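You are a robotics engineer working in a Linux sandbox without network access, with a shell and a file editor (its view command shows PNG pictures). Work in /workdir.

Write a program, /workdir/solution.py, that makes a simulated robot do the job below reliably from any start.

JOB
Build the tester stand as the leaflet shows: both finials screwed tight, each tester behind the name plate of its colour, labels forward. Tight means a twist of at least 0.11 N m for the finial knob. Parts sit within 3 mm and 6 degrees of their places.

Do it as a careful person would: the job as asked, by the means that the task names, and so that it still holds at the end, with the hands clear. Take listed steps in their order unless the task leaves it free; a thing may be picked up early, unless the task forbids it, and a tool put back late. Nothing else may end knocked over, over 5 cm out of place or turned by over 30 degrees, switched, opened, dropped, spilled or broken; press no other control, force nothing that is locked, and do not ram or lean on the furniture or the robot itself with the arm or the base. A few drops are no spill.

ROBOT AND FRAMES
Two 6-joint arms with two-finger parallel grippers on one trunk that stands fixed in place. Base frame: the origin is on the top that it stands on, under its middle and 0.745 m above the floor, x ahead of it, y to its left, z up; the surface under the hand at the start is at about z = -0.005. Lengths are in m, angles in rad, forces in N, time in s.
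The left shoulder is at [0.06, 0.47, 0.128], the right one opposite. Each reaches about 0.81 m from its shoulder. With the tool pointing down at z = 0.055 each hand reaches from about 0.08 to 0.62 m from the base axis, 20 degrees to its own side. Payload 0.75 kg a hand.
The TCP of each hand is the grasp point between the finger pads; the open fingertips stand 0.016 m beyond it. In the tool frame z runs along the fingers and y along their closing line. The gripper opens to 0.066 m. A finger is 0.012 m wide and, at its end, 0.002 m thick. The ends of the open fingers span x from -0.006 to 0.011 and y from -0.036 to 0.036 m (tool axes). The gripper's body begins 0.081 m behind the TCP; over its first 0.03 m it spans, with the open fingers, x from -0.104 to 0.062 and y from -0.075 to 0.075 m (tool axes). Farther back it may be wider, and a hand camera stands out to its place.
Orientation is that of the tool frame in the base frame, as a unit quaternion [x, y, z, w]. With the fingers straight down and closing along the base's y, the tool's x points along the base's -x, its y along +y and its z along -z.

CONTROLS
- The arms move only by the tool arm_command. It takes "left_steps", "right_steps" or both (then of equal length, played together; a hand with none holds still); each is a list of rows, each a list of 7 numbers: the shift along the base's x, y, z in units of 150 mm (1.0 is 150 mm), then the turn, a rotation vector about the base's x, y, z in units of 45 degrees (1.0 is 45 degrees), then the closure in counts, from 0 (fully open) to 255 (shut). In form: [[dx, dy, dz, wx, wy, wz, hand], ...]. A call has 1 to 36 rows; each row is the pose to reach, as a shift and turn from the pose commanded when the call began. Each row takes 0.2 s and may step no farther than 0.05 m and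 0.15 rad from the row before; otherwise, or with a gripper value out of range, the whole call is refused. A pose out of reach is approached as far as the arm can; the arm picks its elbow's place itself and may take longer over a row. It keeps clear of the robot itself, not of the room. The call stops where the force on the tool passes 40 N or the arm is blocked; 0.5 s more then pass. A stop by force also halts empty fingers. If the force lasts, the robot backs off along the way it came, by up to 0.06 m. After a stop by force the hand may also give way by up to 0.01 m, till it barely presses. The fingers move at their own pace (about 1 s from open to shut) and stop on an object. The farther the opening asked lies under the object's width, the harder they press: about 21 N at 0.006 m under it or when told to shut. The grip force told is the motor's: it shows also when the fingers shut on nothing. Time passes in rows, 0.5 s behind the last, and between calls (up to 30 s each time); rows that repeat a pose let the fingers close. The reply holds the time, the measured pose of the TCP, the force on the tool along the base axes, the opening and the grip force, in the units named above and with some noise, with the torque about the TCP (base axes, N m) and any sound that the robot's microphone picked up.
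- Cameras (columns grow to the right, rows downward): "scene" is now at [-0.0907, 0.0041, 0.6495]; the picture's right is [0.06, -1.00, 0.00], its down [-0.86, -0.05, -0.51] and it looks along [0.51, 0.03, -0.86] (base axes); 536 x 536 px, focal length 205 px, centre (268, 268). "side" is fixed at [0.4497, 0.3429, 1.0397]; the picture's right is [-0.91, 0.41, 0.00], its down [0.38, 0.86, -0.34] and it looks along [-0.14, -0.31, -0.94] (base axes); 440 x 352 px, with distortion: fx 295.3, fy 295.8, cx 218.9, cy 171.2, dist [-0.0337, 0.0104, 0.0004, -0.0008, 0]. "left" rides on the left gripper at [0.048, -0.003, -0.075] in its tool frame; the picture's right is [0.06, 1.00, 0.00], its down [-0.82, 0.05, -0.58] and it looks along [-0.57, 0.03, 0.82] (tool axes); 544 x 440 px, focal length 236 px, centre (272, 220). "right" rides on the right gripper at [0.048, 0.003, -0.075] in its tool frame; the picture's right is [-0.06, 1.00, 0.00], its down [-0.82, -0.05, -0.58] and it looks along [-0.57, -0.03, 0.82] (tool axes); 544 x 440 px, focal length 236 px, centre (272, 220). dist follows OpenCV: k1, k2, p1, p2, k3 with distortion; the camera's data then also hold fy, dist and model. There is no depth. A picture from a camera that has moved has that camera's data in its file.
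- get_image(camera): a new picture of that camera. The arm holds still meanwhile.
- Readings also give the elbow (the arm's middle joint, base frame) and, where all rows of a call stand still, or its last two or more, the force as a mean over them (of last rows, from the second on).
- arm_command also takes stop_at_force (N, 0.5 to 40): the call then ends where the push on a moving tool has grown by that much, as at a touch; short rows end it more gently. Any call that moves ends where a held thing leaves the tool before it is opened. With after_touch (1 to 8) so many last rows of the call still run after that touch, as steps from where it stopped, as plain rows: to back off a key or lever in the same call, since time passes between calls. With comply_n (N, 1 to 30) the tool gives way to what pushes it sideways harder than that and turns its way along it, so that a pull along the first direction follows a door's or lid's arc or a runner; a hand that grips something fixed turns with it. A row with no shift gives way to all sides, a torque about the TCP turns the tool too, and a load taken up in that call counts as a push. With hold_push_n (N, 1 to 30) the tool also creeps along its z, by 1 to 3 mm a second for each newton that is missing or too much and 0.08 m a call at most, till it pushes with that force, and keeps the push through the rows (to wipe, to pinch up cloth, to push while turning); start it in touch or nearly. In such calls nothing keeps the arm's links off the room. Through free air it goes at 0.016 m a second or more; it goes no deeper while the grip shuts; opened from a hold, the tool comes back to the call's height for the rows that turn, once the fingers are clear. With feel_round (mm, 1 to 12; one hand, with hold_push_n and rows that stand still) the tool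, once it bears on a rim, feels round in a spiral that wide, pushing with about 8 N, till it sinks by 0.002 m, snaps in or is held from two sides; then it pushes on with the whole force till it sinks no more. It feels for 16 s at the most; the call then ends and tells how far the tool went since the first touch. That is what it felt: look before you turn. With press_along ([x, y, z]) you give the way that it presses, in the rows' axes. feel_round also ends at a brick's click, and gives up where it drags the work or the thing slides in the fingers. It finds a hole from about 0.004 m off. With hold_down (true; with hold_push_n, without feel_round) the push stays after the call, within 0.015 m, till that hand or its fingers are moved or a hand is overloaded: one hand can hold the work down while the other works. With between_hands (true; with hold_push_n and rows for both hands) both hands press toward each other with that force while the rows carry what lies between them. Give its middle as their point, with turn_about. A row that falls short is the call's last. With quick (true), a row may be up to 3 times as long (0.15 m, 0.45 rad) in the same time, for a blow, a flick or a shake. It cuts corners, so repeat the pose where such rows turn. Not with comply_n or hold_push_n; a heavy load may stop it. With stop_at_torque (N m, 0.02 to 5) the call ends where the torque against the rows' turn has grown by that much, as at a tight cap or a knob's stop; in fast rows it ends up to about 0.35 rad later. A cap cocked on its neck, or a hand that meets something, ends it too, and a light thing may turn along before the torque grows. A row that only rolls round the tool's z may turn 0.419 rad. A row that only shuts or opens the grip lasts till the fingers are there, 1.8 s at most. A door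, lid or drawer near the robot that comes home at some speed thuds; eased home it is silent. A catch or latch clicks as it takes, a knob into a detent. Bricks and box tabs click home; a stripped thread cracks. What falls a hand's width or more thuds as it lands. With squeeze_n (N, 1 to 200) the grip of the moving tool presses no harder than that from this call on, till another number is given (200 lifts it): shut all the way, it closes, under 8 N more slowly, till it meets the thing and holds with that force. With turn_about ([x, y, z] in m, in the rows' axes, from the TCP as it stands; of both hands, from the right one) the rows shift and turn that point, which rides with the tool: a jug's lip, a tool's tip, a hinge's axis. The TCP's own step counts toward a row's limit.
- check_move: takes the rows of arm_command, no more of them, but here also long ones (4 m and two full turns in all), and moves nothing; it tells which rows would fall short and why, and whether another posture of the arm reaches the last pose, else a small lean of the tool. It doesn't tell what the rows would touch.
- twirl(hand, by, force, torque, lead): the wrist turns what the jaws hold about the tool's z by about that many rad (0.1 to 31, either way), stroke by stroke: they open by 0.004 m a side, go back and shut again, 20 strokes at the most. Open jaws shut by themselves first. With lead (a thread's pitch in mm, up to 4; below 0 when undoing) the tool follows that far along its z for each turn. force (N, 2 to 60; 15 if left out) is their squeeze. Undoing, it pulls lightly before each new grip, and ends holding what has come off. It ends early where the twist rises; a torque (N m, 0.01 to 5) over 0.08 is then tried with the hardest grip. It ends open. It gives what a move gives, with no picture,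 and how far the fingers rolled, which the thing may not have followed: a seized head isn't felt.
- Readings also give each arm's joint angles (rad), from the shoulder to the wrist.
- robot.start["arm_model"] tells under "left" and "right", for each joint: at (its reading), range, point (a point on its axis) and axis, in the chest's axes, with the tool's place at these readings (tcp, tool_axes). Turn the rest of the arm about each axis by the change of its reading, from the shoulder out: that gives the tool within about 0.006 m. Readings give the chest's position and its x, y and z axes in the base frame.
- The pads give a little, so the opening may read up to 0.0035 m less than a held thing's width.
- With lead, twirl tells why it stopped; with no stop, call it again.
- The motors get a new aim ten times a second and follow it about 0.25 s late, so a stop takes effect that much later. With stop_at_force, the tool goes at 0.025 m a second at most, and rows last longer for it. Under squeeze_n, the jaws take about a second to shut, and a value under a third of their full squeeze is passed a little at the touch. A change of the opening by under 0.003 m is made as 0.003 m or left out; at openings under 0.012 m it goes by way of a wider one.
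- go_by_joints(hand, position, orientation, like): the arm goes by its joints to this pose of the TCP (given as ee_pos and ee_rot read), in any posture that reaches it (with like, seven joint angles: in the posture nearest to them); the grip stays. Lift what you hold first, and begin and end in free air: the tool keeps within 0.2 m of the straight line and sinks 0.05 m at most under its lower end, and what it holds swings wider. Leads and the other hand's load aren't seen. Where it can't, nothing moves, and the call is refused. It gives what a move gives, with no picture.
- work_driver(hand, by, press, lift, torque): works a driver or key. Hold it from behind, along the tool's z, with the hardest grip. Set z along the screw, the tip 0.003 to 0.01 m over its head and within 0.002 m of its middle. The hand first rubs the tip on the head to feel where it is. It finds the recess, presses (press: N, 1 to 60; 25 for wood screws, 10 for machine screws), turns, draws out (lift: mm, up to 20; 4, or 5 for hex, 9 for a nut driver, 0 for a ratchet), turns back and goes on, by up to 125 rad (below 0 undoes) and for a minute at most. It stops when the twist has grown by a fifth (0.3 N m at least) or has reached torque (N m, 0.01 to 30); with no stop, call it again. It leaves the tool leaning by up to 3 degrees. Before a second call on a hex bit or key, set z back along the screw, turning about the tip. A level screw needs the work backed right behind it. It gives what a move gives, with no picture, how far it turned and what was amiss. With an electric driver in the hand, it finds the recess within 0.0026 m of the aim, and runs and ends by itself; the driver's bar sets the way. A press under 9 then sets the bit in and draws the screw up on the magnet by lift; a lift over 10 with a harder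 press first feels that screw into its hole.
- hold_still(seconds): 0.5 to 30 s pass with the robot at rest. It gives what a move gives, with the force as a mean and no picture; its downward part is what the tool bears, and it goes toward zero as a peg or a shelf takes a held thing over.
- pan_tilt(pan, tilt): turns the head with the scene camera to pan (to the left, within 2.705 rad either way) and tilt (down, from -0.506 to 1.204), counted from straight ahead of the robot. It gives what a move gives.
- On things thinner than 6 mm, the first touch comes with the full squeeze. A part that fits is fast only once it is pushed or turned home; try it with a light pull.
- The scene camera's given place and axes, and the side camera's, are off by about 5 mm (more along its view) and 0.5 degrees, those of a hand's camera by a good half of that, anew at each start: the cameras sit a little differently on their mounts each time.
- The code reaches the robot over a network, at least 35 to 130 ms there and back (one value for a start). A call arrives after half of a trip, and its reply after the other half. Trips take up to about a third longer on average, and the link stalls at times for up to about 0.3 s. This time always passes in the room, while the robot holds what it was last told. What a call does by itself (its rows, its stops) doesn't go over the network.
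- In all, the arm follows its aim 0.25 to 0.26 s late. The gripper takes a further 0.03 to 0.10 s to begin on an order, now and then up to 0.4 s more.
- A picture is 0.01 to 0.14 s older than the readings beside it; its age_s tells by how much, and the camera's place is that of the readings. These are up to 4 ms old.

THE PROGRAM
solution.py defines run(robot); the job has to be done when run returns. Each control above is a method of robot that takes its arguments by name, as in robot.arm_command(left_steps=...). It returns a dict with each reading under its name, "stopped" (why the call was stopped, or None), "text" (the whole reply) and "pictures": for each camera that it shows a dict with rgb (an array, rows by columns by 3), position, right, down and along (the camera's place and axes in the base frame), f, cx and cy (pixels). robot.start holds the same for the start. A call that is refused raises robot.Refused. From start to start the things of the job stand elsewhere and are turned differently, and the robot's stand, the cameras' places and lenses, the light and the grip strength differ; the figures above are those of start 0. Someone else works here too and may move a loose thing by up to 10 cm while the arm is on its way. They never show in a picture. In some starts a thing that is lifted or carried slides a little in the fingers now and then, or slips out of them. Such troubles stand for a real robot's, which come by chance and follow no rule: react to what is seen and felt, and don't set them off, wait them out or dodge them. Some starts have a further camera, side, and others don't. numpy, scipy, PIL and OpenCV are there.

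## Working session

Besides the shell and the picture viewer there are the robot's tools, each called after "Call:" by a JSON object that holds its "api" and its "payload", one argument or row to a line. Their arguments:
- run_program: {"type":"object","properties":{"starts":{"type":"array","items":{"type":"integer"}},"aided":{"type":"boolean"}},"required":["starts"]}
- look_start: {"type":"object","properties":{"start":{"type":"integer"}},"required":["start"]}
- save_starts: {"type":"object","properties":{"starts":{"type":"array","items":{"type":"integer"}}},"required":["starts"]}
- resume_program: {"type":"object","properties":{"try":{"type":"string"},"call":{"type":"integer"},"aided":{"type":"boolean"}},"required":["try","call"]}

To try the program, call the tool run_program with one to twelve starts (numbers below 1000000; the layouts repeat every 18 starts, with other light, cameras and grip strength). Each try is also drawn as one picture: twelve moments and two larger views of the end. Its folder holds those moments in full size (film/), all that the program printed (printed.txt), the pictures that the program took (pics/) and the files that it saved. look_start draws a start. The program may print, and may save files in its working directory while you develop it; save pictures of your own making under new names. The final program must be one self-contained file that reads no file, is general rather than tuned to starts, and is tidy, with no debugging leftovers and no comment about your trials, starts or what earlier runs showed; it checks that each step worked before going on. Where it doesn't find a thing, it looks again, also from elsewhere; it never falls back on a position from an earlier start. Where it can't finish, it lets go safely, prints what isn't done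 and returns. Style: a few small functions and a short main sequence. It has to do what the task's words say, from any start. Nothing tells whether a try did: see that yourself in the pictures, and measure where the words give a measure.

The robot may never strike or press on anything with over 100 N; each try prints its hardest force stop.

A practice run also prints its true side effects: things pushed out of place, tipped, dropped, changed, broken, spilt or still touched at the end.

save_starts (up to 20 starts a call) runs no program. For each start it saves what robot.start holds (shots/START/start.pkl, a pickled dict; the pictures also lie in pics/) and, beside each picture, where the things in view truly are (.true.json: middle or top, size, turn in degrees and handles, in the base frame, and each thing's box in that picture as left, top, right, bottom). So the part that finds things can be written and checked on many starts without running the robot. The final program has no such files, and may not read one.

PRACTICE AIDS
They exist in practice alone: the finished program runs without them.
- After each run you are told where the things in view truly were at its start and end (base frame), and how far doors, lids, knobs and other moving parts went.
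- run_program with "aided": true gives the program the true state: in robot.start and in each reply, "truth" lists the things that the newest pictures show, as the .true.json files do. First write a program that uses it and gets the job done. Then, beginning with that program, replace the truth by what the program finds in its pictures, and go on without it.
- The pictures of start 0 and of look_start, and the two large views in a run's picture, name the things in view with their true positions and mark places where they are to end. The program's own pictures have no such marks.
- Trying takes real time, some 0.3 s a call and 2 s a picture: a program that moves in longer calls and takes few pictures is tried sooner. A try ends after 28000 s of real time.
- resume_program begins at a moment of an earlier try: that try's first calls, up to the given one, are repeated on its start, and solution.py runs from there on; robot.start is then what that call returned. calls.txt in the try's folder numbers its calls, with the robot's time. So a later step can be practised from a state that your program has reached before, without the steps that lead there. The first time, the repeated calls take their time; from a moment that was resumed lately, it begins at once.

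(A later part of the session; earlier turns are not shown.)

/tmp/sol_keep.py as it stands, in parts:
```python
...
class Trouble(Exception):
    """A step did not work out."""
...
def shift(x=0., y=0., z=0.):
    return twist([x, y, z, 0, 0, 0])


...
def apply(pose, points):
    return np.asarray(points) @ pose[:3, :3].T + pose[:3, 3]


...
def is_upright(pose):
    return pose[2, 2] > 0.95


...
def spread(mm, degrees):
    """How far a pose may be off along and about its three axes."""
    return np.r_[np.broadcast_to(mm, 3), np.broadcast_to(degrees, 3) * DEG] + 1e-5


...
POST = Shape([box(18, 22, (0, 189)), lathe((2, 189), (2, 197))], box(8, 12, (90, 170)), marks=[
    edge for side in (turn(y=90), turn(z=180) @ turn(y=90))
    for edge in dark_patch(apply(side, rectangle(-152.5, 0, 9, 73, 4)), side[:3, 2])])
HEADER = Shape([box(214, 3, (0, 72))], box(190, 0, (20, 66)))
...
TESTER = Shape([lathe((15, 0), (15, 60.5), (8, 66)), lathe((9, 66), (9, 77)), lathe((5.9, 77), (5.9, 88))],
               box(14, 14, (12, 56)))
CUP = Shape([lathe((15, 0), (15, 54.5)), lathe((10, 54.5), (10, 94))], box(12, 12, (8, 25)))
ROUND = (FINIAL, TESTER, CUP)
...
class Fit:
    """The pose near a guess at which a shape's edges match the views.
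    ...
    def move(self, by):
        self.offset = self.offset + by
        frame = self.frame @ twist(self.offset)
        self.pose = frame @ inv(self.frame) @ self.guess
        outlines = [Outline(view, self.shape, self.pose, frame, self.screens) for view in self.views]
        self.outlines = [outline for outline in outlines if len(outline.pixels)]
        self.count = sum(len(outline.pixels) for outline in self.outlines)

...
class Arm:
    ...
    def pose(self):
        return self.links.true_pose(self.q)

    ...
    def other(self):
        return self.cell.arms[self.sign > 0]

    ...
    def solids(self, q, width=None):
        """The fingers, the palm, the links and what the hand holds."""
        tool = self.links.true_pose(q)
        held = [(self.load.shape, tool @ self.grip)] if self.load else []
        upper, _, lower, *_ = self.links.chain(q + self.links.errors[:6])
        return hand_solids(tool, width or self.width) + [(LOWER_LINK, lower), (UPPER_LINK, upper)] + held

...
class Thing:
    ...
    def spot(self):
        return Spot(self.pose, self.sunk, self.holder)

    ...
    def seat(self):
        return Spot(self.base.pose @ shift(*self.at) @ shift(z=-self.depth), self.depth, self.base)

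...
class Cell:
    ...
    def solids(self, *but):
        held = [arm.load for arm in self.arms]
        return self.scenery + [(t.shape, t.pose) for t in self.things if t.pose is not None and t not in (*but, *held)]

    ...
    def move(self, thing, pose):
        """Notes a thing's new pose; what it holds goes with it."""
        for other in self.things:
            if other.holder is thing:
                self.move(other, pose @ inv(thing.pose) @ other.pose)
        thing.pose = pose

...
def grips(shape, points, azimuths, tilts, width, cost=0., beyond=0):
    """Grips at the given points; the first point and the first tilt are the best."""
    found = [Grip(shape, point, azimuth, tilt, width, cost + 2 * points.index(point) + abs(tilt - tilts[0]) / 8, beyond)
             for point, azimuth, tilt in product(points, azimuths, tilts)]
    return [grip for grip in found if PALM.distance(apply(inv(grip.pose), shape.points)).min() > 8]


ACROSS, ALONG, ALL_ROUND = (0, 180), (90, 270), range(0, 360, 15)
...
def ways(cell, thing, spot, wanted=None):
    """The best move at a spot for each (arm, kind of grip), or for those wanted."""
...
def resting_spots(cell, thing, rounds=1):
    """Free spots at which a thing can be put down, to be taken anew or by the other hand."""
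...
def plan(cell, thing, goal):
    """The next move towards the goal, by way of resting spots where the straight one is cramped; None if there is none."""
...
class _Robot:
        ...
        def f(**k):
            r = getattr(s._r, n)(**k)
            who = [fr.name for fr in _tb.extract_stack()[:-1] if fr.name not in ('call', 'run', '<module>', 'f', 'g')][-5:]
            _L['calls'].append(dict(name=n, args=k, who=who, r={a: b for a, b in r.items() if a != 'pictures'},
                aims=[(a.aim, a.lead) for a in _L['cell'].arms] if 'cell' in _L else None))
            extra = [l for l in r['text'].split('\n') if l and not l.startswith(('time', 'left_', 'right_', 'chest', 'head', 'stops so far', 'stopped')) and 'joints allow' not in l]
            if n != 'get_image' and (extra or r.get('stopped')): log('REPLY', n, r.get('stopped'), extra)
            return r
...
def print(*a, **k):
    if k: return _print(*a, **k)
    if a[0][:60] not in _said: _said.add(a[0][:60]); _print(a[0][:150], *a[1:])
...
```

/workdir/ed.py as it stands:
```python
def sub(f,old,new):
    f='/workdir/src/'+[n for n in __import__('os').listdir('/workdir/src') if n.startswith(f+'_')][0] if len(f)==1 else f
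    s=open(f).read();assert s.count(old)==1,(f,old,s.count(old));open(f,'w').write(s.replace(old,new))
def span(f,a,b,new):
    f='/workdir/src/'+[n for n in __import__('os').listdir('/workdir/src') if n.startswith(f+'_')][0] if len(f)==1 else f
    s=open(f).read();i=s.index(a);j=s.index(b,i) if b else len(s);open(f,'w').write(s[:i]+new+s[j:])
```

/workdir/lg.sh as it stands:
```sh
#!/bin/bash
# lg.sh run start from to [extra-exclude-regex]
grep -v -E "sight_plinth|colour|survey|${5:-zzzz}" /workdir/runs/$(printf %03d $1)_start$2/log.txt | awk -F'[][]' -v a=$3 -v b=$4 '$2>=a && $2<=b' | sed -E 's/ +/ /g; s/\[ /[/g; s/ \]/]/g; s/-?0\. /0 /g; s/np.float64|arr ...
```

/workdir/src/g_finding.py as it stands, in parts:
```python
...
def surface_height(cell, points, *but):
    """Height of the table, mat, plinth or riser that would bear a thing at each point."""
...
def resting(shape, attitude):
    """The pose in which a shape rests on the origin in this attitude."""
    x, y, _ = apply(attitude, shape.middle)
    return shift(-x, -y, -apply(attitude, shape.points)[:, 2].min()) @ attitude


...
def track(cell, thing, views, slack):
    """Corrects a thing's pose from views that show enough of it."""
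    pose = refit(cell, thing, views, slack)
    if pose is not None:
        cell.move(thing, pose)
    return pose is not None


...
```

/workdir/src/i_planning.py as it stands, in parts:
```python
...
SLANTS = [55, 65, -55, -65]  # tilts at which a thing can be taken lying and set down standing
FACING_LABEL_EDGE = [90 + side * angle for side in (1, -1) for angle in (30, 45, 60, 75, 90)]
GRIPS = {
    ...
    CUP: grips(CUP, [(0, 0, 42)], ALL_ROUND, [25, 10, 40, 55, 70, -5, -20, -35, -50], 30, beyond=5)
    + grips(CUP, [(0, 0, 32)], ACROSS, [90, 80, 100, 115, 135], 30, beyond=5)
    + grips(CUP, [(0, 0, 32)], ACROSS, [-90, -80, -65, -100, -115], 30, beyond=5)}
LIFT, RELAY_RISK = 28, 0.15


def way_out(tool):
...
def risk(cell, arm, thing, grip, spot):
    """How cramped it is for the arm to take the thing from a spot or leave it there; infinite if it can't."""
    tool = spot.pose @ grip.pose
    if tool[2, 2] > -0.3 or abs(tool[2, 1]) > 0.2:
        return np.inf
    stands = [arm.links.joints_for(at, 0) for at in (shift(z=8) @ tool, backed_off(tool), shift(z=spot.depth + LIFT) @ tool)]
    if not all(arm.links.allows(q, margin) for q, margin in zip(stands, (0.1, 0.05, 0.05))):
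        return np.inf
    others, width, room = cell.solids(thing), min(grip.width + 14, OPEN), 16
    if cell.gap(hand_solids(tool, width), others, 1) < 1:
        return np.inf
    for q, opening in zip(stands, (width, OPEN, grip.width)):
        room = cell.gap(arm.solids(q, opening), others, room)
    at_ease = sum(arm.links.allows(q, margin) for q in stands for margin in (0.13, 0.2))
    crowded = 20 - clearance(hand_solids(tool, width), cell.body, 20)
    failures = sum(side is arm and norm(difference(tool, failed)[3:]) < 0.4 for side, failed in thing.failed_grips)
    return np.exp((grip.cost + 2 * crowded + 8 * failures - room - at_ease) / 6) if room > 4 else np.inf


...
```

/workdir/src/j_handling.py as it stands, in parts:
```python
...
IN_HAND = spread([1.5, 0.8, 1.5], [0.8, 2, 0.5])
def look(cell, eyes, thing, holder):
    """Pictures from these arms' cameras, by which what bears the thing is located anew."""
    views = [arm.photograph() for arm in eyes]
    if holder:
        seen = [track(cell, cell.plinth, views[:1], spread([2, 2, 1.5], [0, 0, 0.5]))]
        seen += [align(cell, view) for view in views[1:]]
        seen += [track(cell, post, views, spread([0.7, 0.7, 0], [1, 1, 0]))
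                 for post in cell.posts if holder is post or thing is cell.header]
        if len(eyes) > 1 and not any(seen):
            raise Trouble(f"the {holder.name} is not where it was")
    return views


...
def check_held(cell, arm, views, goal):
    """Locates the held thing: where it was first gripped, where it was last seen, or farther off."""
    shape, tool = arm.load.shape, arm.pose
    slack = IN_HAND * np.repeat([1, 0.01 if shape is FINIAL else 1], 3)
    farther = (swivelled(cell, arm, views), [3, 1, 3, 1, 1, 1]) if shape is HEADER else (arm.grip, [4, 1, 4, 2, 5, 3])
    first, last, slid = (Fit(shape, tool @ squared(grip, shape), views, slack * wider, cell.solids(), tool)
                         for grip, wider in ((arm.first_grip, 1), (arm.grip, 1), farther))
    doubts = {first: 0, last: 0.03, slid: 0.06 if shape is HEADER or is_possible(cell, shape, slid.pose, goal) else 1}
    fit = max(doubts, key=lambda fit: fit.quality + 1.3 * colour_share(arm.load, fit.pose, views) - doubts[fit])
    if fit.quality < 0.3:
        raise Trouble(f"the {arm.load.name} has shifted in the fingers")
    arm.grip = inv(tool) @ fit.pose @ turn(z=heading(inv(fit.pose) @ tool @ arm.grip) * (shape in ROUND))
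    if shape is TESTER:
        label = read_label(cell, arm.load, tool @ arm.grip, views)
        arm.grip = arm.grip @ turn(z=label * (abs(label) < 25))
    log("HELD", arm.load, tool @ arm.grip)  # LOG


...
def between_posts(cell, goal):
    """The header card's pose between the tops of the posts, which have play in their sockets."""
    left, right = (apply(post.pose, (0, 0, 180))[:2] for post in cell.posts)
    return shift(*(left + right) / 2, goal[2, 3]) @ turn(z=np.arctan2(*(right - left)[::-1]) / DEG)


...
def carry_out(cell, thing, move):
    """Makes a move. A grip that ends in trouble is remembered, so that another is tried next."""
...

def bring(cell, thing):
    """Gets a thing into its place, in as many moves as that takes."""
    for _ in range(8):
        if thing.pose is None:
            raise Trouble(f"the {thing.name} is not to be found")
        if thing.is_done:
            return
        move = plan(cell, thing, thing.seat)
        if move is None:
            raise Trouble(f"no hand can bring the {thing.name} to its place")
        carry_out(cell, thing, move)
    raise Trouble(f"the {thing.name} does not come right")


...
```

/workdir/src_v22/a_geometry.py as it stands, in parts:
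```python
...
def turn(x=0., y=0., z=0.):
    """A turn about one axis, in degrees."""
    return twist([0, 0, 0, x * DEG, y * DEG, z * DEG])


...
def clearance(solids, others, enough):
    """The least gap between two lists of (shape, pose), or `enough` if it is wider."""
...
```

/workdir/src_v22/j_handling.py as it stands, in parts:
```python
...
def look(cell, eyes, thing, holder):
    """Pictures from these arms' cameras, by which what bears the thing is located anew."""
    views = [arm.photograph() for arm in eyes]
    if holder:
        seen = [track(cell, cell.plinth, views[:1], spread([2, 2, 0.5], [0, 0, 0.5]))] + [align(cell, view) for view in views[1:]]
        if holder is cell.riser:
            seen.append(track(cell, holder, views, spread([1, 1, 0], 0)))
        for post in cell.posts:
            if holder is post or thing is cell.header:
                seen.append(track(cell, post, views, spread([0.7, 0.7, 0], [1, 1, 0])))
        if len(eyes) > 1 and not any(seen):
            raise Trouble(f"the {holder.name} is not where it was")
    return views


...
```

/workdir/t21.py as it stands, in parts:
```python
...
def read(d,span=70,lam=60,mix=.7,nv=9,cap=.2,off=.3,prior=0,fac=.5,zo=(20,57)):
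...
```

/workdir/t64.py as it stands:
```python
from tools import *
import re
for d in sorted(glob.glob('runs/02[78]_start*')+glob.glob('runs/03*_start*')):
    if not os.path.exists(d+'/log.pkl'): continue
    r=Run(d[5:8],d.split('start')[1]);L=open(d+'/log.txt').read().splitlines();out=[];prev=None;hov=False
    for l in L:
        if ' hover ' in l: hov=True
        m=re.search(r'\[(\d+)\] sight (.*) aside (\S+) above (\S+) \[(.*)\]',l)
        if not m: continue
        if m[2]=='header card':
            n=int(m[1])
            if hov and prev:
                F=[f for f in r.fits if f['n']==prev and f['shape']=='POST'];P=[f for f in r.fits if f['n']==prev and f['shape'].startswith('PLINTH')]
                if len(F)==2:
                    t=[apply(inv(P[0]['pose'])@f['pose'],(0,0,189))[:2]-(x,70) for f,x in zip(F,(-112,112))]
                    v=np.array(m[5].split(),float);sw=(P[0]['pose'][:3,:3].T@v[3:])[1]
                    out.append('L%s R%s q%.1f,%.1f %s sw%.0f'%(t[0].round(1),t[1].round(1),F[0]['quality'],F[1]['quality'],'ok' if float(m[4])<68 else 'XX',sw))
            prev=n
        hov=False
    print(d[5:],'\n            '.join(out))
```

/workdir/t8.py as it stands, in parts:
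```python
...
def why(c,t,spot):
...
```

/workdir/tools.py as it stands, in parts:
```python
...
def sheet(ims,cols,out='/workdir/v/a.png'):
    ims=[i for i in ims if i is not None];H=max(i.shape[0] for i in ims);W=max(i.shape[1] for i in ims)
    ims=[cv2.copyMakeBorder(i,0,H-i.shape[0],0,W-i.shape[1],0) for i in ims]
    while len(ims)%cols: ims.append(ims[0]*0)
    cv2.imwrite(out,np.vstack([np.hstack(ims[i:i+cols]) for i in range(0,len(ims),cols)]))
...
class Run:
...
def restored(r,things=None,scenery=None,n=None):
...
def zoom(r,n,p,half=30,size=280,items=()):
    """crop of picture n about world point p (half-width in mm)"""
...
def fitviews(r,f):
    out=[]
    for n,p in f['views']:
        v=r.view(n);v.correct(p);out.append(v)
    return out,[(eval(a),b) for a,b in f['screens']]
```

```bash
cd /workdir && python3 - <<'E'
s=open('t64.py').read()
s=s.replace("t=[apply(inv(P[0]['pose'])@f['pose'],(0,0,189))","F=[dict(f,pose=Fit(POST,P[0]['pose']@shift(x,70,6),fitviews(r,f)[0],spread([.3,.3,0],[.3,.3,0]),fitviews(r,f)[1]).pose) for f,x in zip(F,(-112,112))]\n                    t=[apply(inv(P[0]['pose'])@f['pose'],(0,0,189))")
open('t65.py','w').write(s)
E
python3 t65.py; for d in runs/02[78]_* runs/030_*; do echo -n "$(grep -c pulled $d/log.txt) "; done
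```

```text
027_start54 L[ 0.2 -1.2] R[ 0.  -0.6] q0.6,0.6 ok sw-0
027_start55 L[-0.   0.6] R[-0.4  0.8] q0.7,0.6 ok sw-0
027_start56 L[0.1 0.4] R[-0.   0.5] q0.6,0.5 ok sw0
027_start57 L[-0.1 -0. ] R[-0.2  0. ] q0.6,0.8 ok sw0
027_start58 L[-0.6 -0.2] R[-0.9  0.4] q0.6,0.6 ok sw-0
027_start59 L[0.2 0.7] R[ 0.5 -1.3] q0.6,0.6 ok sw0
027_start60 L[-0.   0.6] R[-0.6 -0.8] q0.6,0.6 XX sw10
            L[-0.7  0. ] R[-0.6 -0.1] q0.7,0.8 ok sw-0
027_start61 L[-0.7 -0.1] R[-0.7  0.9] q0.7,0.6 ok sw-0
028_start62 
028_start63 L[0.4 0.6] R[ 0.6 -1.3] q0.6,0.6 ok sw-0
028_start64 L[-0.5 -0.3] R[-0.6  0. ] q0.6,0.7 ok sw-0
028_start65 L[-0.6 -0.3] R[-1.1  1.2] q0.6,0.6 ok sw1
028_start66 L[0.6 0.5] R[-0.   0.6] q0.7,0.7 ok sw-1
028_start67 L[0.3 0.4] R[ 0.6 -0.6] q0.6,0.6 ok sw-0
028_start68 L[-0.7  0.5] R[-0.4  0.7] q0.6,0.6 ok sw0
028_start69 L[0.2 0.6] R[-0.4 -0. ] q0.6,0.7 XX sw-9
            L[0.2 0. ] R[-0.4 -0.5] q0.6,0.7 XX sw-6
            L[0.3 0.3] R[-1.1  0.1] q0.6,0.7 XX sw6
            L[0.1 0.5] R[-0.4  0.1] q0.6,0.7 ok sw-0
030_start70 L[-0.6 -0.6] R[-1.1  0.3] q0.6,0.6 ok sw1
030_start71 L[-0.2  0.2] R[0.  0.3] q0.6,0.7 ok sw0
030_start72 L[ 0.6 -0.5] R[-0.  -0.3] q0.6,0.6 ok sw-0
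030_start73 L[-0.2  0.2] R[-0.7  1.1] q0.6,0.7 ok sw-0
030_start74 L[-0.2  0.1] R[0.2 0.6] q0.5,0.6 ok sw-0
030_start75 L[ 0.1 -0.5] R[-0.8 -0.6] q0.6,0.7 ok sw-1
030_start76 L[-0.3 -0. ] R[-0.8  0.2] q0.5,0.6 ok sw0
030_start77 L[0.1 0.5] R[ 0.2 -0.8] q0.6,0.6 XX sw7
            L[0.1 0.6] R[ 0.2 -1. ] q0.6,0.7 XX sw7
            L[0.  0.5] R[ 0.3 -1.2] q0.6,0.7 XX sw7
            L[0.  0.6] R[ 0.2 -0.6] q0.6,0.7 XX sw2
            L[0.1 0.5] R[ 0.4 -1.2] q0.6,0.6 ok sw0
4 4 4 4 4 4 4 4 0 4 4 4 4 4 4 4 4 4 4 4 4 4 4 4 
```

```bash
cd /workdir && cat > /tmp/e3.py <<'E'
from ed import *
sub('j','''        seen += [track(cell, post, views, spread([0.7, 0.7, 0], [1, 1, 0]))
                 for post in cell.posts if holder is post or thing is cell.header]
''','''        for post in cell.posts:
            if holder is post or thing is cell.header:
                cell.move(post, post.seat.pose)
                seen.append(track(cell, post, views, spread([0.4, 0.4, 0], [0.3, 0.3, 0])))
''')
sub('j','''    slack = IN_HAND * np.repeat''','''    if shape is HEADER and len(views) < 2:  # its own hand's camera sees it only edge on
        return
    slack = IN_HAND * np.repeat''')
sub('j','''"""The header card's pose between the tops of the posts, which have play in their sockets."""''','''"""The header card's pose between the tops of the posts, as the cameras see them."""''')
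E
PYTHONPATH=/workdir:$PYTHONPATH python3 /tmp/e3.py; W=150 ./lg.sh 30 71 820 1060 "fit |label|colour|sink|hover" | head -40;  W=150 ./lg.sh 30 76 55 175 "fit |label|sink|hover" | head -30; grep -E "^\[(5[0-9]|8[0-9])\].*finial of the left post colour" runs/030_start76/log.txt | awk '$12>0.3' | cut -c1-130 | tail -22
```

```text
[824] plan blue tester 55 28 0.12
[824] move right ((0, 0, 73), 30, 18, 120) 0.06 0.12 [256.86 56.1 40.92] 1.0
[834] at grip [0.45 1.01 0.07 -0.11 -0.22 0.33]
[835] gripped blue tester 17.8 [0.45 0.91 0.07 -0.08 -0.23 0.22]
[836] REPLY arm_command stopped in row 6 (right hand): the held thing left the tool; the commanded pose is now the measured one []
[836] TROUBLE the right arm did not get there (stopped in row 6 (right hand): the held thing left the tool; the commanded pose is now the measured one
[884] INSPECTED blotter cup False
[884] STOCK lost ['blue tester', 'blotter cup']
[889] INSPECTED blotter cup True
[894] INSPECTED blue tester True
[894] STOCK missing []
[894] plan blue tester 9 11 0.18
[894] move right ((0, 0, 42), 55, 30, 0) 0.07 0.18 [257.46 57.13 40.71] 1.0
[901] at grip [-0.05 0.03 0.95 0.17 0 -0.06]
[902] gripped blue tester 28.3 [-0.35 -0.08 0.85 0.21 0.11 0.05]
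[909] sight blue tester aside 2.4 above 42.1 [-1.17 -2.07 41.66 -0.72 1.64 -0.63]
[923] sight blue tester aside 1.8 above -0.9 [1.16 1.32 -1.22 0.16 -1.18 0.08]
[928] plan blue tester 25 28 0.12
[928] move right ((0, 0, 73), 30, 18, 120) 0.06 0.12 [257.46 57.6 40.04] 1.0
[937] at grip [0.29 0.04 -0.15 -0.09 0.18 -0.]
[938] gripped blue tester 17.8 [1.09 -0.14 -0.33 0.04 0.02 -0.27]
[944] sight blue tester aside 2.5 above 46.2 [-0.03 2.52 45.81 1.37 -1. -1.88]
[960] sight blue tester aside 1.1 above -1.6 [0.06 1.1 -1.87 -0.4 1.15 1.28]
[965] plan blotter cup 0 11 inf
[965] TROUBLE no hand can bring the blotter cup to its place ['<module>', 'run', 'run', 'assemble', 'bring']
[1002] STOCK lost []
[1002] STOCK missing []
[1002] plan blotter cup 1 11 inf
[1002] move right ((0, 0, 32), 135, 30, 0) 0.56 1.06 [133.23 -253.23 9.42] 0.0
[1010] at grip [0.87 -0.79 0.41 0.06 -0.11 -0.34]
[1011] gripped blotter cup 28.3 [0.74 1.81 0.79 0.22 -0.12 -0.14]
[1015] sight blotter cup aside 2.8 above 33.3 [1.83 2.08 33.02 -0.97 -2.39 -0.32]
[1023] sight blotter cup aside 4.2 above 0.8 [-1.37 3.96 0.68 0.56 -0.06 -0.17]
[1027] plan blotter cup 14 11 0.12
[1027] move right ((0, 0, 42), 55, 30, 0) 0.07 0.12 [260.9 -6.65 40.51] 1.0
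[1034] at grip [0.69 -0.07 0.89 -0.3 0.16 0.35]
[1035] gripped blotter cup 28.3 [0.79 -0.57 0.79 -0.33 0.17 0.45]
[1042] sight blotter cup aside 4.6 above 36.6 [-3.35 -3.09 36.11 -1.24 1.52 -0.34]
[1054] sight blotter cup aside 2.2 above 1.3 [1.7 1.39 0.22 1.92 -3.61 -0.2]
[1059] plan purple tester 51 15 0.16
[58] INSPECTED blotter cup True
[58] SURVEY missing [] finials [(([290., -141., 14.]), (1.0)), (([360., -337., -1.]), (1.0))]
[58] plinth slide [-128. -20 0 0 0 -23.99] 39 612
[58] plan plinth 3 2 0.05
[58] move left ((0, -12.5, 28), -10, 18, 0) 0.03 0.05 [203.81 42.9 -0.49] 1.0
[66] at grip [0.03 -0.11 0.65 -0.29 -0.01 -0.1]
[67] gripped plinth 19.8 [-1.18 -0.87 0.3 -0.47 0.26 0.41]
[69] slid [12.97 10.51 0 0 0 2.91] -1.0 18.7 [9.3, -7.7, -3.9]
[71] slid [2.46 2.72 0 0 0 3.7] -1.9 19.5 [8.2, -5.5, -4.1]
[73] slid [2.1 0.06 0 0 0 2.34] -1.9 20.3 [6.2, -5.8, -6.1]
[75] slid [0.15 -1.9 0 0 0 -0.96] -1.8 20.3 [6.3, -7.2, -4.8]
[77] slid [-0.11 -2.04 0 0 0 -1.09] -1.8 20.3 [6.3, -7.7, -4.7]
[82] plan finial of the left post 14 16 0.08
[82] move right ((0, 0, 13), 0, 24, 0) 0.04 0.08 [139.04 -52.79 30.48] 1.0
[91] at grip [-0.33 0.04 0 -0.3 -0.41 0.35]
[92] gripped finial of the left post 0.0 [-0.6 0.44 -0.79 -0.18 -0.41 0.45]
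[92] TROUBLE the fingers missed the finial of the left post ['run', 'assemble', 'set_ready', 'carry_out', 'grasp']
[134] STOCK lost ['finial of the left post']
[134] STOCK missing []
[134] plan finial of the left post 9 16 0.15
[134] move right ((0, 0, 10), 0, 24, 0) 0.1 0.15 [138.81 -51.91 31.51] 1.0
[143] at grip [-0.75 -0.28 -1.07 -0.78 0.23 -0.16]
[144] gripped finial of the left post 23.7 [-0.58 0.81 -1.25 -0.33 0.1 -0.29]
[148] sight finial of the left post aside 0.7 above 27.0 [0.66 -0.36 26.88 0.35 0.11 -0.2]
[157] sight finial of the left post aside 2.1 above 0.5 [-0.03 2.12 0.21 1.41 0.2 -0.02]
[161] plan finial of the right post 2 8 0.18
[161] move right ((0, 0, 13), -25, 24, 0) 0.12 0.18 [370 -440 -0.49] 1.0
[164] plan riser 22 29 0.07
[164] move left ((0, 0, 37), 0, 56, 0) 0.04 0.07 [227.95 33.72 23.69] 1.0
[172] at grip [-0.7 0.24 0.38 -0.03 0.77 0.15]
[53]     finial of the left post colour 0.65 q 0.55 score 0.53 6 [ 282.55 -146.3    23.82] -0.02
[53]     finial of the left post colour 0.67 q 0.55 score 0.53 6 [ 285.84 -148.3    22.  ] 0.05
[85]     finial of the left post colour 0.76 q 0.63 score 0.63 1 [ 289.66 -140.5    13.89] 1.0
[85]     finial of the left post colour 0.76 q 0.64 score 0.64 1 [ 289.57 -140.52   13.74] 1.0
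[85]     finial of the left post colour 0.91 q 0.54 score 0.39 1 [ 290.95 -140.67   32.05] -1.0
[85]     finial of the left post colour 0.61 q 0.45 score 0.43 1 [ 290.91 -149.25   25.36] 0.0
[85]     finial of the left post colour 0.91 q 0.41 score 0.39 1 [ 295.27 -149.35   25.72] 0.01
[85]     finial of the left post colour 0.91 q 0.43 score 0.41 1 [ 296.28 -147.43   25.66] 0.0
[85]     finial of the left post colour 0.90 q 0.45 score 0.43 1 [ 297.84 -144.75   24.81] 0.02
[85]     finial of the left post colour 0.91 q 0.44 score 0.42 1 [ 298.58 -142.73   24.89] 0.01
[85]     finial of the left post colour 0.76 q 0.38 score 0.36 1 [ 299.02 -139.54   25.2 ] 0.01
[85]     finial of the left post colour 0.61 q 0.43 score 0.41 1 [ 296.42 -131.33   25.06] 0.01
[85]     finial of the left post colour 0.61 q 0.40 score 0.38 1 [ 293.83 -129.94   25.32] 0.0
[85]     finial of the left post colour 0.91 q 0.52 score 0.50 1 [ 288.83 -131.41   25.07] 0.01
[85]     finial of the left post colour 0.91 q 0.54 score 0.52 1 [ 285.69 -132.41   24.77] 0.0
[85]     finial of the left post colour 0.91 q 0.54 score 0.52 1 [ 283.71 -133.75   24.08] -0.01
[85]     finial of the left post colour 0.91 q 0.54 score 0.52 1 [ 282.84 -135.91   24.66] -0.01
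[85]     finial of the left post colour 0.91 q 0.56 score 0.54 1 [ 281.92 -138.82   24.21] -0.01
[85]     finial of the left post colour 0.91 q 0.56 score 0.54 1 [ 281.61 -141.94   23.96] -0.01
[85]     finial of the left post colour 0.76 q 0.53 score 0.51 1 [ 281.48 -144.62   23.8 ] -0.01
[85]     finial of the left post colour 0.53 q 0.54 score 0.52 1 [ 282.88 -146.71   24.56] -0.0
[85]     finial of the left post colour 0.61 q 0.51 score 0.49 1 [ 286.92 -148.83   24.53] 0.0
```

```bash
cd /workdir && cat t49.py; python3 t49.py 30 71 "blotter cup" 1002 | tail -30; cat > t66.py <<'E'
from tools import *
r=Run(30,71);st=[s for s in r.states if s[0]==1002][0];p=apply(st[2][13][0],CUP.middle);print(p)
sheet([zoom(r,n,p,110,330) for n in sorted(r.files) if 884<n<895],4)
E
python3 t66.py
```

```text
# t49.py run start name call [seat]: why no grip in the state at a call
from t8 import *
r=Run(*sys.argv[1:3]);c=restored(r);st=[s for s in r.states if s[0]<=int(sys.argv[4])][-1]
for t,(p,s,h,ti) in zip(c.things,st[2]): t.pose,t.sunk,t.holder,t.is_tight=p,s,(None if h is None else c.things[h]),ti
t=[t for t in c.things if sys.argv[3] in t.name][0];sp=t.seat if len(sys.argv)>5 else t.spot
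for x in sorted(why(c,t,sp),key=lambda x:-x[6]-5*sum(x[3]))[:14]: print(x[0],x[1][1:],''.join('xo'[bool(b)] for b in x[3]),*x[4:])
sheet([topview(c,[(t.shape,sp.pose)])],1)
r (135, 30, 0) ooo [ 0.55  0.34  1.92 -1.18  0.44  1.65] 0.6 4.1 ('FINGER', 'LEAFLET', 0)
r (115, 30, 0) ooo [ 0.47  0.42  1.61 -0.3   0.72  0.76] 0.5 1.9 ('FINGER', 'LEAFLET', 0)
r (-115, 30, 0) ooo [ 0.47  0.42  1.61 -0.3   0.72 -2.38] -3.7 -2.4 ('FINGER', 'LEAFLET', 0)
r (100, 30, 0) ooo [ 0.41  0.56  1.31 -0.07  1.09  0.53] -3.8 -3.6 ('FINGER', 'LEAFLET', 0)
r (-100, 30, 0) ooo [ 0.41  0.56  1.31 -0.07  1.09 -2.61] -6.9 -5.7 ('FINGER', 'LEAFLET', 0)
r (90, 30, 0) ooo [0.38 0.69 1.06 0.02 1.36 0.46] -6.0 -6.3 ('FINGER', 'LEAFLET', 0)
r (-90, 30, 0) ooo [ 0.38  0.69  1.06  0.02  1.36 -2.68] -8.4 -9.6 ('FINGER', 'LEAFLET', 0)
r (80, 30, 0) ooo [0.35 0.89 0.7  0.09 1.68 0.44] -8.6 -10.7 ('PALM', 'LEAFLET', 0)
r (-80, 30, 0) ooo [ 0.35  0.89  0.7   0.09  1.68 -2.71] -8.6 -10.7 ('PALM', 'LEAFLET', 0)
[ 573.53 -267.19    8.56]
```

View /workdir/v/a.png

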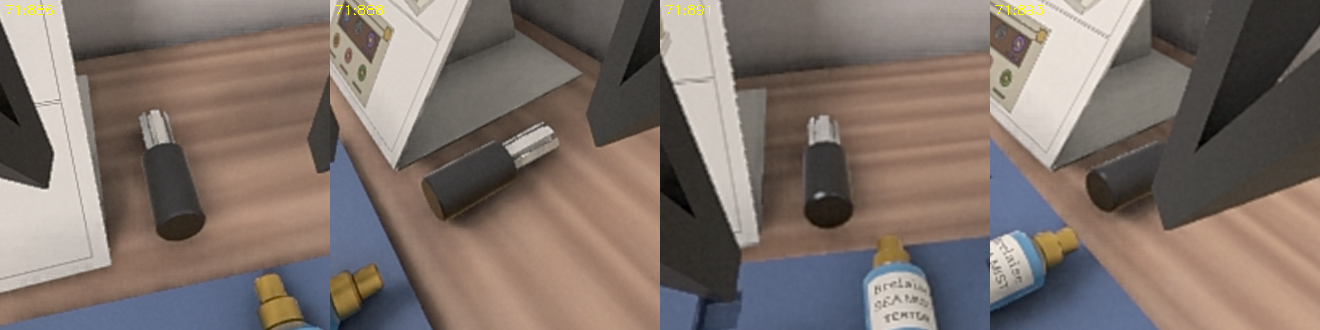

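```bash
cd /workdir && cat t8.py | head -30; cat src/a_geometry.py | sed -n 1,162p | grep -E "^def |^class |    def " ; cat > t67.py <<'E'
# Monte Carlo: toppled testers/cups -> is there a grip?
from t8 import *
import tools,time
def scenes(n):
    rng=np.random.default_rng(1)
    for d in sorted(glob.glob('runs/027_*')+glob.glob('runs/030_*')+glob.glob('runs/028_start6[3-9]')):
        r=Run(d[5:8],d.split('start')[1]);c=restored(r);S=[s for s in r.states if 'tester' in s[1] or 'cup' in s[1]]
        for k in range(n):
            st=S[rng.integers(len(S))]
            for t,(p,s,h,ti) in zip(c.things,st[2]): t.pose,t.sunk,t.holder,t.is_tight=p,s,(None if h is None else c.things[h]),ti
            t=[t for t in c.things if t.name==st[1]][0]
            if t.holder: continue
            o=apply(t.pose,t.shape.middle)
            def at(xy,a):
                P=shift(*xy)@resting(t.shape,turn(z=a)@turn(x=-90)@turn(z=90));h=surface_height(c,apply(P,[(0,0,35)]),t)[0];P=shift(z=h)@P
                hi=[(s,p) for s,p in c.solids(t) if apply(p,s.points)[:,2].max()>h+3]
                return P,clearance([(t.shape,P)],hi,2)
            for _ in range(20):
                a=rng.uniform(0,360);ax=(turn(z=a))[:2,1];sd=turn(z=a)[:2,0]*rng.choice([-1,1]);xy=o[:2]+ax*rng.uniform(35,70)
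                P,g=at(xy,a)
                if g>0: break
            else: continue
            for s in np.arange(1,rng.exponential(30),1.5):
                Q,g=at(xy+sd*s,a)
                if g<0 and Q[2,3]>=P[2,3]-1: break
                if g>0: P=Q
            t.pose=P;yield d,c,t
if __name__=='__main__':
    if len(sys.argv)>1: exec(open(sys.argv[1]).read())
    N=B=0;t0=time.time()
    for d,c,t in scenes(10):
        N+=1
        if not ways(c,t,t.spot):
            B+=1;w=sorted(why(c,t,t.spot),key=lambda x:-x[6]-5*sum(x[3]))[:1]
            print(d[5:],t.name,t.pose[:3,3].round(),[(x[1][1:],''.join('xo'[bool(b)] for b in x[3]),*x[5:]) for x in w])
    print(B,N,time.time()-t0)
E
OMP_NUM_THREADS=1 python3 t67.py | sed 's/np.float64//g' | cut -c1-150
```

```text
# why no way: t8.py run start thingname [goal]
from t7 import *
def why(c,t,spot):
    from collections import Counter
    for arm in c.arms:
      for g in GRIPS[t.shape]:
        tool=spot.pose@g.pose
        if tool[2,2]>-.3 or abs(tool[2,1])>.2: continue
        st=[arm.links.joints_for(at,0) for at in (shift(z=8)@tool,backed_off(tool),shift(z=spot.depth+LIFT)@tool)]
        ok=[arm.links.allows(q,.03) for q in st]
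        if st[0][2]<.3: continue
        o=c.solids(t);w=min(g.width+14,OPEN)
        worst=min((c.gap([s],[b],30),nm(s[0]),nm(b[0]),i) for i,(q,op) in enumerate(zip(st,(w,OPEN,g.width))) for s in arm.solids(q,op) for b in o)
        yield arm.side[0],g.kind,tool[:3,2].round(1),ok,st[1].round(2),round(c.gap(hand_solids(tool,w),o,20),1),round(worst[0],1),worst[1:]
def nm(sh):
    import tools
    return ([k for k,v in vars(tools).items() if v is sh]+['MAT'])[0]
if __name__=='__main__':
    r=Run(*sys.argv[1:3]);c=restored(r,*r.survey) if hasattr(r,'survey') else restored(r)
    for t in c.things:
        if sys.argv[3] in t.name: break
        g=t.seat if t.base else plinth_spot(c);t.pose=g.pose
    print(t.pose)
    for x in why(c,t,t.seat if len(sys.argv)>4 else Spot(t.pose,t.sunk,None)): print(*x)
class Trouble(Exception):
def twist(v):
def untwist(pose):
def shift(x=0., y=0., z=0.):
def turn(x=0., y=0., z=0.):
def apply(pose, points):
def difference(to, start):
def moved(pose, by):
def heading(pose):
def level(pose, height):
def is_upright(pose):
def unit(v):
def spread(mm, degrees):
def box(x, y, z):
def circle(x, y, z, radius, count=24):
def rectangle(x, y, z, length, width):
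def lathe(*profile):
def dark_patch(loop, normal=(0, 0, 1)):
class Shape:
    def __init__(self, pieces, core=None, marks=(), sunk=0.):
    def distance(self, points):
    def hides(self, eye, points, swell):
def clearance(solids, others, enough):
027_start54 purple tester [ 283. -246.   28.] [((30, 18, 0), 'ooo', (-11.3), (-4.2), ('PALM', 'ARM_BASE', 0))]
027_start54 blue tester [ 325. -254.   28.] [((30, 18, 0), 'ooo', (-11.3), (-3.2), ('PALM', 'ARM_BASE', 0))]
027_start57 green tester [ 419. -343.    8.] [((55, 30, 0), 'ooo', (-4.1), (2.3), ('FINGER', 'MAT', 0))]
027_start57 blotter cup [ 305. -356.    8.] [((-100, 30, 0), 'ooo', (-2.5), (1.3), ('FINGER', 'MAT', 0))]
027_start58 blotter cup [ 140. -139.    5.] [((40, 30, 0), 'ooo', (-9.5), (-6.9), ('FINGER', 'PLINTH', 0))]
027_start59 blue tester [ 405. -273.   28.] [((55, 30, 0), 'ooo', (1.6), (1.9), ('FINGER', 'TESTER', 0))]
027_start60 blotter cup [ 515. -266.   14.] [((115, 30, 0), 'ooo', (-4.5), (-4.3), ('FINGER', 'LEAFLET', 0))]
027_start61 purple tester [ 372. -269.   23.] [((55, 30, 0), 'ooo', (0.0), (1.0), ('PALM', 'TESTER', 0))]
027_start61 purple tester [ 364. -281.   23.] [((40, 30, 0), 'ooo', (-0.8), (-4.5), ('PALM', 'POST', 1))]
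027_start61 blotter cup [ 333. -560.   10.] [((115, 30, 0), 'ooo', (1.8), (7.8), ('PALM', 'WALLS', 0))]
028_start63 blue tester [ 397. -292.   25.] [((55, 30, 0), 'ooo', (-4.8), (-5.0), ('FINGER', 'TESTER', 0))]
028_start64 blue tester [ 356. -302.   30.] [((40, 30, 0), 'ooo', (-13.0), (-11.5), ('FINGER', 'TESTER', 0))]
028_start66 purple tester [ 296. -296.   20.] [((30, 18, 0), 'ooo', (-11.5), (-5.1), ('PALM', 'ARM_BASE', 0))]
028_start66 blotter cup [ 311. -464.    6.] [((90, 30, 0), 'ooo', (0.3), (2.9), ('FINGER', 'MAT', 0))]
028_start66 blue tester [ 350. -303.   20.] [((70, 30, 0), 'ooo', (-10.7), (-11.3), ('FINGER', 'TESTER', 0))]
028_start68 blotter cup [ 561. -236.    9.] [((135, 30, 0), 'ooo', (-4.7), (-3.1), ('FINGER', 'LEAFLET', 2))]
028_start69 purple tester [ 299. -182.   24.] [((55, 30, 0), 'ooo', (-2.0), (-1.2), ('FINGER', 'TESTER', 0))]
030_start71 purple tester [ 335. -292.   23.] [((40, 30, 0), 'ooo', (-5.5), (-4.2), ('FINGER', 'TESTER', 0))]
030_start72 blue tester [ 322. -249.   21.] [((30, 18, 0), 'ooo', (-12.0), (-3.3), ('PALM', 'ARM_BASE', 0))]
030_start73 blue tester [ 334. -367.   25.] [((30, 18, 0), 'ooo', (-12.3), (-5.8), ('PALM', 'ARM_BASE', 0))]
030_start74 blue tester [ 324. -241.   29.] [((70, 30, 0), 'ooo', (1.8), (2.1), ('FINGER', 'TESTER', 0))]
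030_start74 blotter cup [ 158. -349.   15.] [((-115, 30, 0), 'ooo', (-8.6), (-6.2), ('PALM', 'TESTER', 0))]
030_start74 amber tester [ 288. -344.   29.] [((55, 30, 0), 'ooo', (-4.6), (-4.1), ('FINGER', 'TESTER', 0))]
030_start74 blotter cup [ 143. -351.   15.] [((135, 30, 0), 'ooo', (-9.8), (-5.3), ('FINGER', 'ARM_BASE', 0))]
030_start75 blue tester [ 367. -190.   22.] [((30, 18, 0), 'ooo', (-11.9), (-4.1), ('PALM', 'ARM_BASE', 0))]
030_start75 purple tester [ 329. -168.   22.] [((30, 18, 0), 'ooo', (-11.9), (-11.8), ('LOWER_LINK', 'FINIAL', 0))]
030_start76 blue tester [ 438. -225.   29.] [((30, 18, 0), 'ooo', (-11.6), (-9.6), ('FINGER', 'TESTER', 0))]
030_start76 purple tester [ 381. -163.   29.] [((55, 30, 0), 'ooo', (-12.4), (-12.3), ('FINGER', 'TESTER', 0))]
030_start77 amber tester [ 336. -342.   24.] [((30, 18, 0), 'ooo', (-12.0), (-9.8), ('LOWER_LINK', 'WALLS', 1))]
030_start77 amber tester [ 349. -359.   24.] [((40, 30, 0), 'ooo', (-7.7), (-9.5), ('FINGER', 'TESTER', 0))]
30 226 29.481063842773438
```

```bash
cd /workdir && cp -r src /tmp/src_030 && cat > /tmp/e4.py <<'E'
from ed import *
span('i','    + grips(CUP, [(0, 0, 32)], ACROSS, [90, 80','LIFT, RELAY','''    + grips(CUP, ON_SIDE, LEANING, [90, 80, 100, 115, 135, 65], 30, beyond=10)
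    + grips(CUP, ON_SIDE, LEANING, [-90, -80, -65, -100, -115, -135], 30, beyond=10)}
''')
sub('i','FACING_LABEL_EDGE = ','''ON_SIDE, LEANING = [(0, 0, 32), (0, 0, 47), (0, 0, 13)], (0, 20, -20, 180, 160, 200)  # for a bottle that lies
FACING_LABEL_EDGE = ''')
sub('i','abs(tool[2, 1]) > 0.2:','abs(tool[2, 1]) > 0.37:')
sub('i','(grip.cost + 2 * crowded','(grip.cost + 25 * abs(tool[2, 1]) + 2 * crowded')
E
PYTHONPATH=/workdir:$PYTHONPATH python3 /tmp/e4.py; python3 - <<'E'
s=open('/workdir/t67.py').read()
s=s.replace("B+=1;w=","B+=1;P={o:o.pose for o in c.parts if o is not t and o.shape in ROUND and not o.holder}\n            for o in P: o.pose=None\n            free=bool(ways(c,t,t.spot));sh=t.shape;t.shape=CUP;w=")
s=s.replace("            print(d[5:],","            t.shape=sh\n            for o in P: o.pose=P[o]\n            print(free,d[5:],")
open('/workdir/t67.py','w').write(s)
E
OMP_NUM_THREADS=1 python3 t67.py | sed 's/np.float64//g' | cut -c1-150
```

```text
False 027_start58 blotter cup [ 140. -139.    5.] [((-65, 30, 0), 'ooo', (-1.8), (-2.2), ('FINGER', 'PLINTH', 0))]
True 028_start63 blue tester [ 397. -292.   25.] [((-115, 30, 0), 'ooo', (11.7), (18.2), ('FINGER', 'MAT', 0))]
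False 028_start68 blotter cup [ 561. -236.    9.] [((-135, 30, 0), 'ooo', (-3.2), (-0.8), ('FINGER', 'LEAFLET', 2))]
True 028_start69 purple tester [ 299. -182.   24.] [((65, 30, 0), 'ooo', (11.7), (18.5), ('FINGER', 'MAT', 0))]
False 030_start74 blotter cup [ 158. -349.   15.] [((-115, 30, 0), 'ooo', (-7.6), (-0.0), ('FINGER', 'ARM_BASE', 0))]
True 030_start74 amber tester [ 288. -344.   29.] [((65, 30, 0), 'ooo', (11.7), (20.0), ('FINGER', 'MAT', 0))]
False 030_start74 blotter cup [ 143. -351.   15.] [((-115, 30, 0), 'ooo', (-5.8), (-0.0), ('FINGER', 'ARM_BASE', 0))]
True 030_start76 purple tester [ 381. -163.   29.] [((65, 30, 0), 'ooo', (11.7), (21.0), ('FINGER', 'MAT', 0))]
True 030_start77 amber tester [ 349. -359.   24.] [((65, 30, 0), 'ooo', (11.7), (19.8), ('FINGER', 'MAT', 0))]
9 226 143.9634144306183
```

```bash
cd /workdir && cat > /tmp/e5.py <<'E'
from ed import *
span('i','    + grips(CUP, ON_SIDE, LEANING, [90, 80','LIFT, RELAY','''    + grips(CUP, [(0, 0, 32)], ACROSS, [90, 80, 100, 115, 135], 30, beyond=5)
    + grips(CUP, [(0, 0, 32)], ACROSS, [-90, -80, -65, -100, -115], 30, beyond=5)
    + grips(CUP, [(0, 0, 45), (0, 0, 15)], LEANING, [90, 115, 65, 135], 30, cost=4, beyond=9)
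    + grips(CUP, [(0, 0, 45), (0, 0, 15)], LEANING, [-90, -115, -65, -135], 30, cost=4, beyond=9)}
''')
span('i','ON_SIDE, LEANING =','FACING_LABEL_EDGE = ','''LEANING = (0, 20, -20, 180, 160, 200)  # for a bottle that lies close beside something
''')
E
PYTHONPATH=/workdir:$PYTHONPATH python3 /tmp/e5.py; cat > t68.py <<'E'
# Monte Carlo: things moved by the other worker -> is there a grip?
from t8 import *
rng=np.random.default_rng(1);R={}
for d in sorted(glob.glob('runs/027_*')+glob.glob('runs/030_*')+glob.glob('runs/028_start6[3-9]')):
    r=Run(d[5:8],d.split('start')[1]);c=restored(r)
    for kind in('finial','tester','riser'):
      S=[s for s in r.states if kind in s[1]]
      for k in range(8):
        st=S[0] if kind!='tester' else S[rng.integers(3)]
        for t,(p,s,h,ti) in zip(c.things,st[2]): t.pose,t.sunk,t.holder,t.is_tight=p,s,(None if h is None else c.things[h]),ti
        t=[t for t in c.things if t.name==st[1]][0]
        if t.holder: continue
        for _ in range(50):
            a=rng.uniform(0,7);P=shift(*rng.uniform(30,100)*np.array([np.cos(a),np.sin(a)]))@t.pose;pts=apply(P,t.shape.points);h=surface_height(c,pts,t)
            P=shift(z=h.max()-pts[:,2].min())@P;hi=[(s,p) for s,p in c.solids(t) if apply(p,s.points)[:,2].max()>h.max()+3]
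            if np.ptp(h)<1 and h.max()<c.table+20 and clearance([(t.shape,P)],hi,6)>5: break
        else: continue
        t.pose=P;ok=bool(ways(c,t,t.spot));free=ok
        if not ok:
            w=sorted(why(c,t,t.spot),key=lambda x:-x[6]-5*sum(x[3]))[:1]
            for o in c.parts:
                if o is not t and o.shape in ROUND and not o.holder: o.pose=None
            free=bool(ways(c,t,t.spot));print(free,d[5:],t.name,t.pose[:3,3].round(),[(x[1][1:],''.join('xo'[bool(b)] for b in x[3]),*x[5:]) for x in w])
        R.setdefault(kind,[]).append((ok,free))
print({k:(len(v),np.mean(v,0)) for k,v in R.items()})
E
(OMP_NUM_THREADS=1 python3 t67.py | sed 's/np.float64//g' | cut -c1-150 > /tmp/o67 &) ; OMP_NUM_THREADS=1 python3 t68.py | sed 's/np.float64//g' | cut -c1-150; sleep 45; cat /tmp/o67
```

```text
True 027_start54 finial of the right post [ 388. -238.   14.] [((50, 24, 0), 'ooo', (-0.3), (2.5), ('FINGER', 'POST', 0))]
False 027_start54 finial of the right post [ 406. -329.   14.] [((-40, 24, 0), 'ooo', (-1.6), (-1.2), ('FINGER', 'POST', 0))]
True 027_start56 finial of the left post [ 310. -240.    8.] [((-25, 24, 0), 'ooo', (4.3), (1.1), ('FINGER', 'TESTER', 2))]
True 027_start56 finial of the left post [ 292. -297.    8.] [((-25, 24, 0), 'ooo', (2.5), (1.7), ('FINGER', 'TESTER', 2))]
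True 027_start59 finial of the left post [ 338. -219.   33.] [((230, 24, 0), 'ooo', (1.0), (5.1), ('FINGER', 'TESTER', 0))]
True 027_start60 finial of the right post [ 310. -351.   13.] [((0, 24, 0), 'ooo', (-0.1), (1.8), ('FINGER', 'TESTER', 0))]
True 028_start63 finial of the left post [ 363. -278.   11.] [((25, 24, 0), 'ooo', (1.5), (0.5), ('FINGER', 'TESTER', 0))]
False 028_start68 riser [423. 294.   8.] [((-20, 56, 0), 'ooo', (-4.8), (-2.0), ('FINGER', 'HEADER', 0))]
False 028_start68 riser [431. 285.   8.] [((0, 20.4, 180), 'ooo', (-5.0), (-5.6), ('FINGER', 'HEADER', 0))]
True 030_start71 finial of the left post [ 352. -134.   -5.] [((0, 24, 0), 'ooo', (-0.4), (2.9), ('FINGER', 'MAT', 0))]
True 030_start71 finial of the left post [ 361. -252.    9.] [((0, 24, 0), 'ooo', (2.1), (3.9), ('FINGER', 'TESTER', 0))]
{'finial': (184, array([0.95, 0.99])), 'tester': (182, array([1., 1.])), 'riser': (178, array([0.99, 0.99]))}
False 027_start58 blotter cup [ 140. -139.    5.] [((-65, 30, 0), 'ooo', (-4.2), (-4.6), ('FINGER', 'PLINTH', 0))]
False 027_start60 blotter cup [ 515. -266.   14.] [((115, 30, 0), 'ooo', (1.5), (3.0), ('FINGER', 'LEAFLET', 0))]
True 027_start61 purple tester [ 364. -281.   23.] [((65, 30, 0), 'ooo', (10.8), (18.7), ('FINGER', 'MAT', 0))]
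True 028_start63 blue tester [ 397. -292.   25.] [((-115, 30, 0), 'ooo', (10.8), (17.3), ('FINGER', 'MAT', 0))]
False 028_start68 blotter cup [ 561. -236.    9.] [((135, 30, 0), 'ooo', (-1.2), (-0.9), ('FINGER', 'LEAFLET', 2))]
True 028_start69 purple tester [ 299. -182.   24.] [((65, 30, 0), 'ooo', (10.8), (17.6), ('FINGER', 'MAT', 0))]
True 030_start72 blue tester [ 322. -249.   21.] [((-115, 30, 0), 'ooo', (10.8), (19.3), ('FINGER', 'MAT', 0))]
True 030_start73 blue tester [ 334. -367.   25.] [((65, 30, 0), 'ooo', (10.8), (17.5), ('FINGER', 'MAT', 0))]
False 030_start74 blotter cup [ 158. -349.   15.] [((-115, 30, 0), 'ooo', (-7.4), (-0.9), ('FINGER', 'ARM_BASE', 0))]
True 030_start74 amber tester [ 288. -344.   29.] [((65, 30, 0), 'ooo', (10.8), (19.1), ('FINGER', 'MAT', 0))]
False 030_start74 blotter cup [ 143. -351.   15.] [((-115, 30, 0), 'ooo', (-6.7), (-0.9), ('FINGER', 'ARM_BASE', 0))]
True 030_start75 purple tester [ 329. -168.   22.] [((-115, 30, 0), 'ooo', (10.8), (18.6), ('FINGER', 'MAT', 0))]
True 030_start76 purple tester [ 381. -163.   29.] [((65, 30, 0), 'ooo', (10.8), (20.1), ('FINGER', 'MAT', 0))]
True 030_start77 amber tester [ 349. -359.   24.] [((65, 30, 0), 'ooo', (10.8), (18.9), ('FINGER', 'MAT', 0))]
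14 226 87.31768488883972
```

```bash
cd /workdir && cat > /tmp/e6.py <<'E'
from ed import *
sub('j','''        if move is None:
            raise Trouble(f"no hand can bring the {thing.name} to its place")
        carry_out(cell, thing, move)
''','''        if move:
            carry_out(cell, thing, move)
        else:
            make_room(cell, thing)
''')
sub('j','def bring(cell, thing):','''def make_room(cell, thing):
    """Sets aside the nearest of the small parts that crowd a thing."""
    def distance(other):
        return cdist([other.pose[:2, 3]], apply(thing.pose, thing.shape.points)[:, :2]).min()

    loose = [part for part in cell.parts if part.shape in ROUND and part.pose is not None and not part.sunk]
    for part in sorted((part for part in loose if part is not thing and distance(part) < 100), key=distance):
        taking = ways(cell, part, part.spot)
        spots = [spot for spot in resting_spots(cell, part, 2) if distance(spot) > 110 and not spot.holder]
        moves = [move for spot in spots for move in ways(cell, part, spot, taking).values()]
        if moves:
            easiest = min(moves, key=lambda move: move.risk + taking[move.arm, move.grip.kind].risk)
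            return carry_out(cell, part, plan(cell, part, easiest.spot))
    raise Trouble(f"no hand can bring the {thing.name} to its place")


def bring(cell, thing):''')
E
PYTHONPATH=/workdir:$PYTHONPATH python3 /tmp/e6.py; cat > t69.py <<'E'
# dry run of bring() on toppled bottles
from t67 import *
def co(c,t,m):
    tr.append('%s:%s%s'%(t.name[:5],m.arm.side[0],m.grip.kind[1:2]+(m.grip.kind[0][2],)));t.pose,t.sunk,t.holder=m.spot
    if t.shape is TESTER and t.holder and not is_upright(m.spot.pose): print('??')
tools.carry_out=co;N=B=0
for i,(d,c,t) in enumerate(scenes(10)):
    if len(ways(c,t,t.spot))>3 or i%2!=int(sys.argv[1]): continue
    tr=[];t0=time.time()
    try: bring(c,t);res='ok'
    except Trouble as e: res=str(e)[:20]
    print(d[5:],t.name,res,*tr,'%.0fs'%(time.time()-t0),flush=True)
E
(OMP_NUM_THREADS=1 timeout 560 python3 t69.py 0 > /tmp/o0 2>&1 &); OMP_NUM_THREADS=1 timeout 560 python3 t69.py 1 2>&1 | cut -c1-170; cut -c1-170 /tmp/o0
```

```text
027_start54 blue tester ok blue :r(-115, 15) blue :r(55, 42) blue :r(15, 73) blue :r(40, 46) 167s
027_start57 blotter cup ok blott:r(65, 15) blott:r(55, 42) blott:l(25, 42) 181s
027_start58 blotter cup no hand can bring th 1s
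027_start60 blotter cup no hand can bring th 1s
027_start61 purple tester ok pink :r(25, 46) purpl:r(70, 42) purpl:r(25, 46) purpl:r(40, 46) 64s
028_start63 blue tester ok pink :r(25, 46) blue :r(55, 42) blue :l(55, 46) 19s
027_start54 purple tester ok purpl:r(90, 15) purpl:l(55, 42) purpl:l(25, 46) purpl:l(40, 46) 178s
028_start64 blue tester ok blue :r(-90, 15) blue :r(55, 42) blue :l(15, 73) blue :l(25, 46) 174s
028_start66 blue tester ok blue :r(90, 15) blue :r(55, 42) blue :r(40, 46) 110s
028_start68 blotter cup no hand can bring th 1s
```

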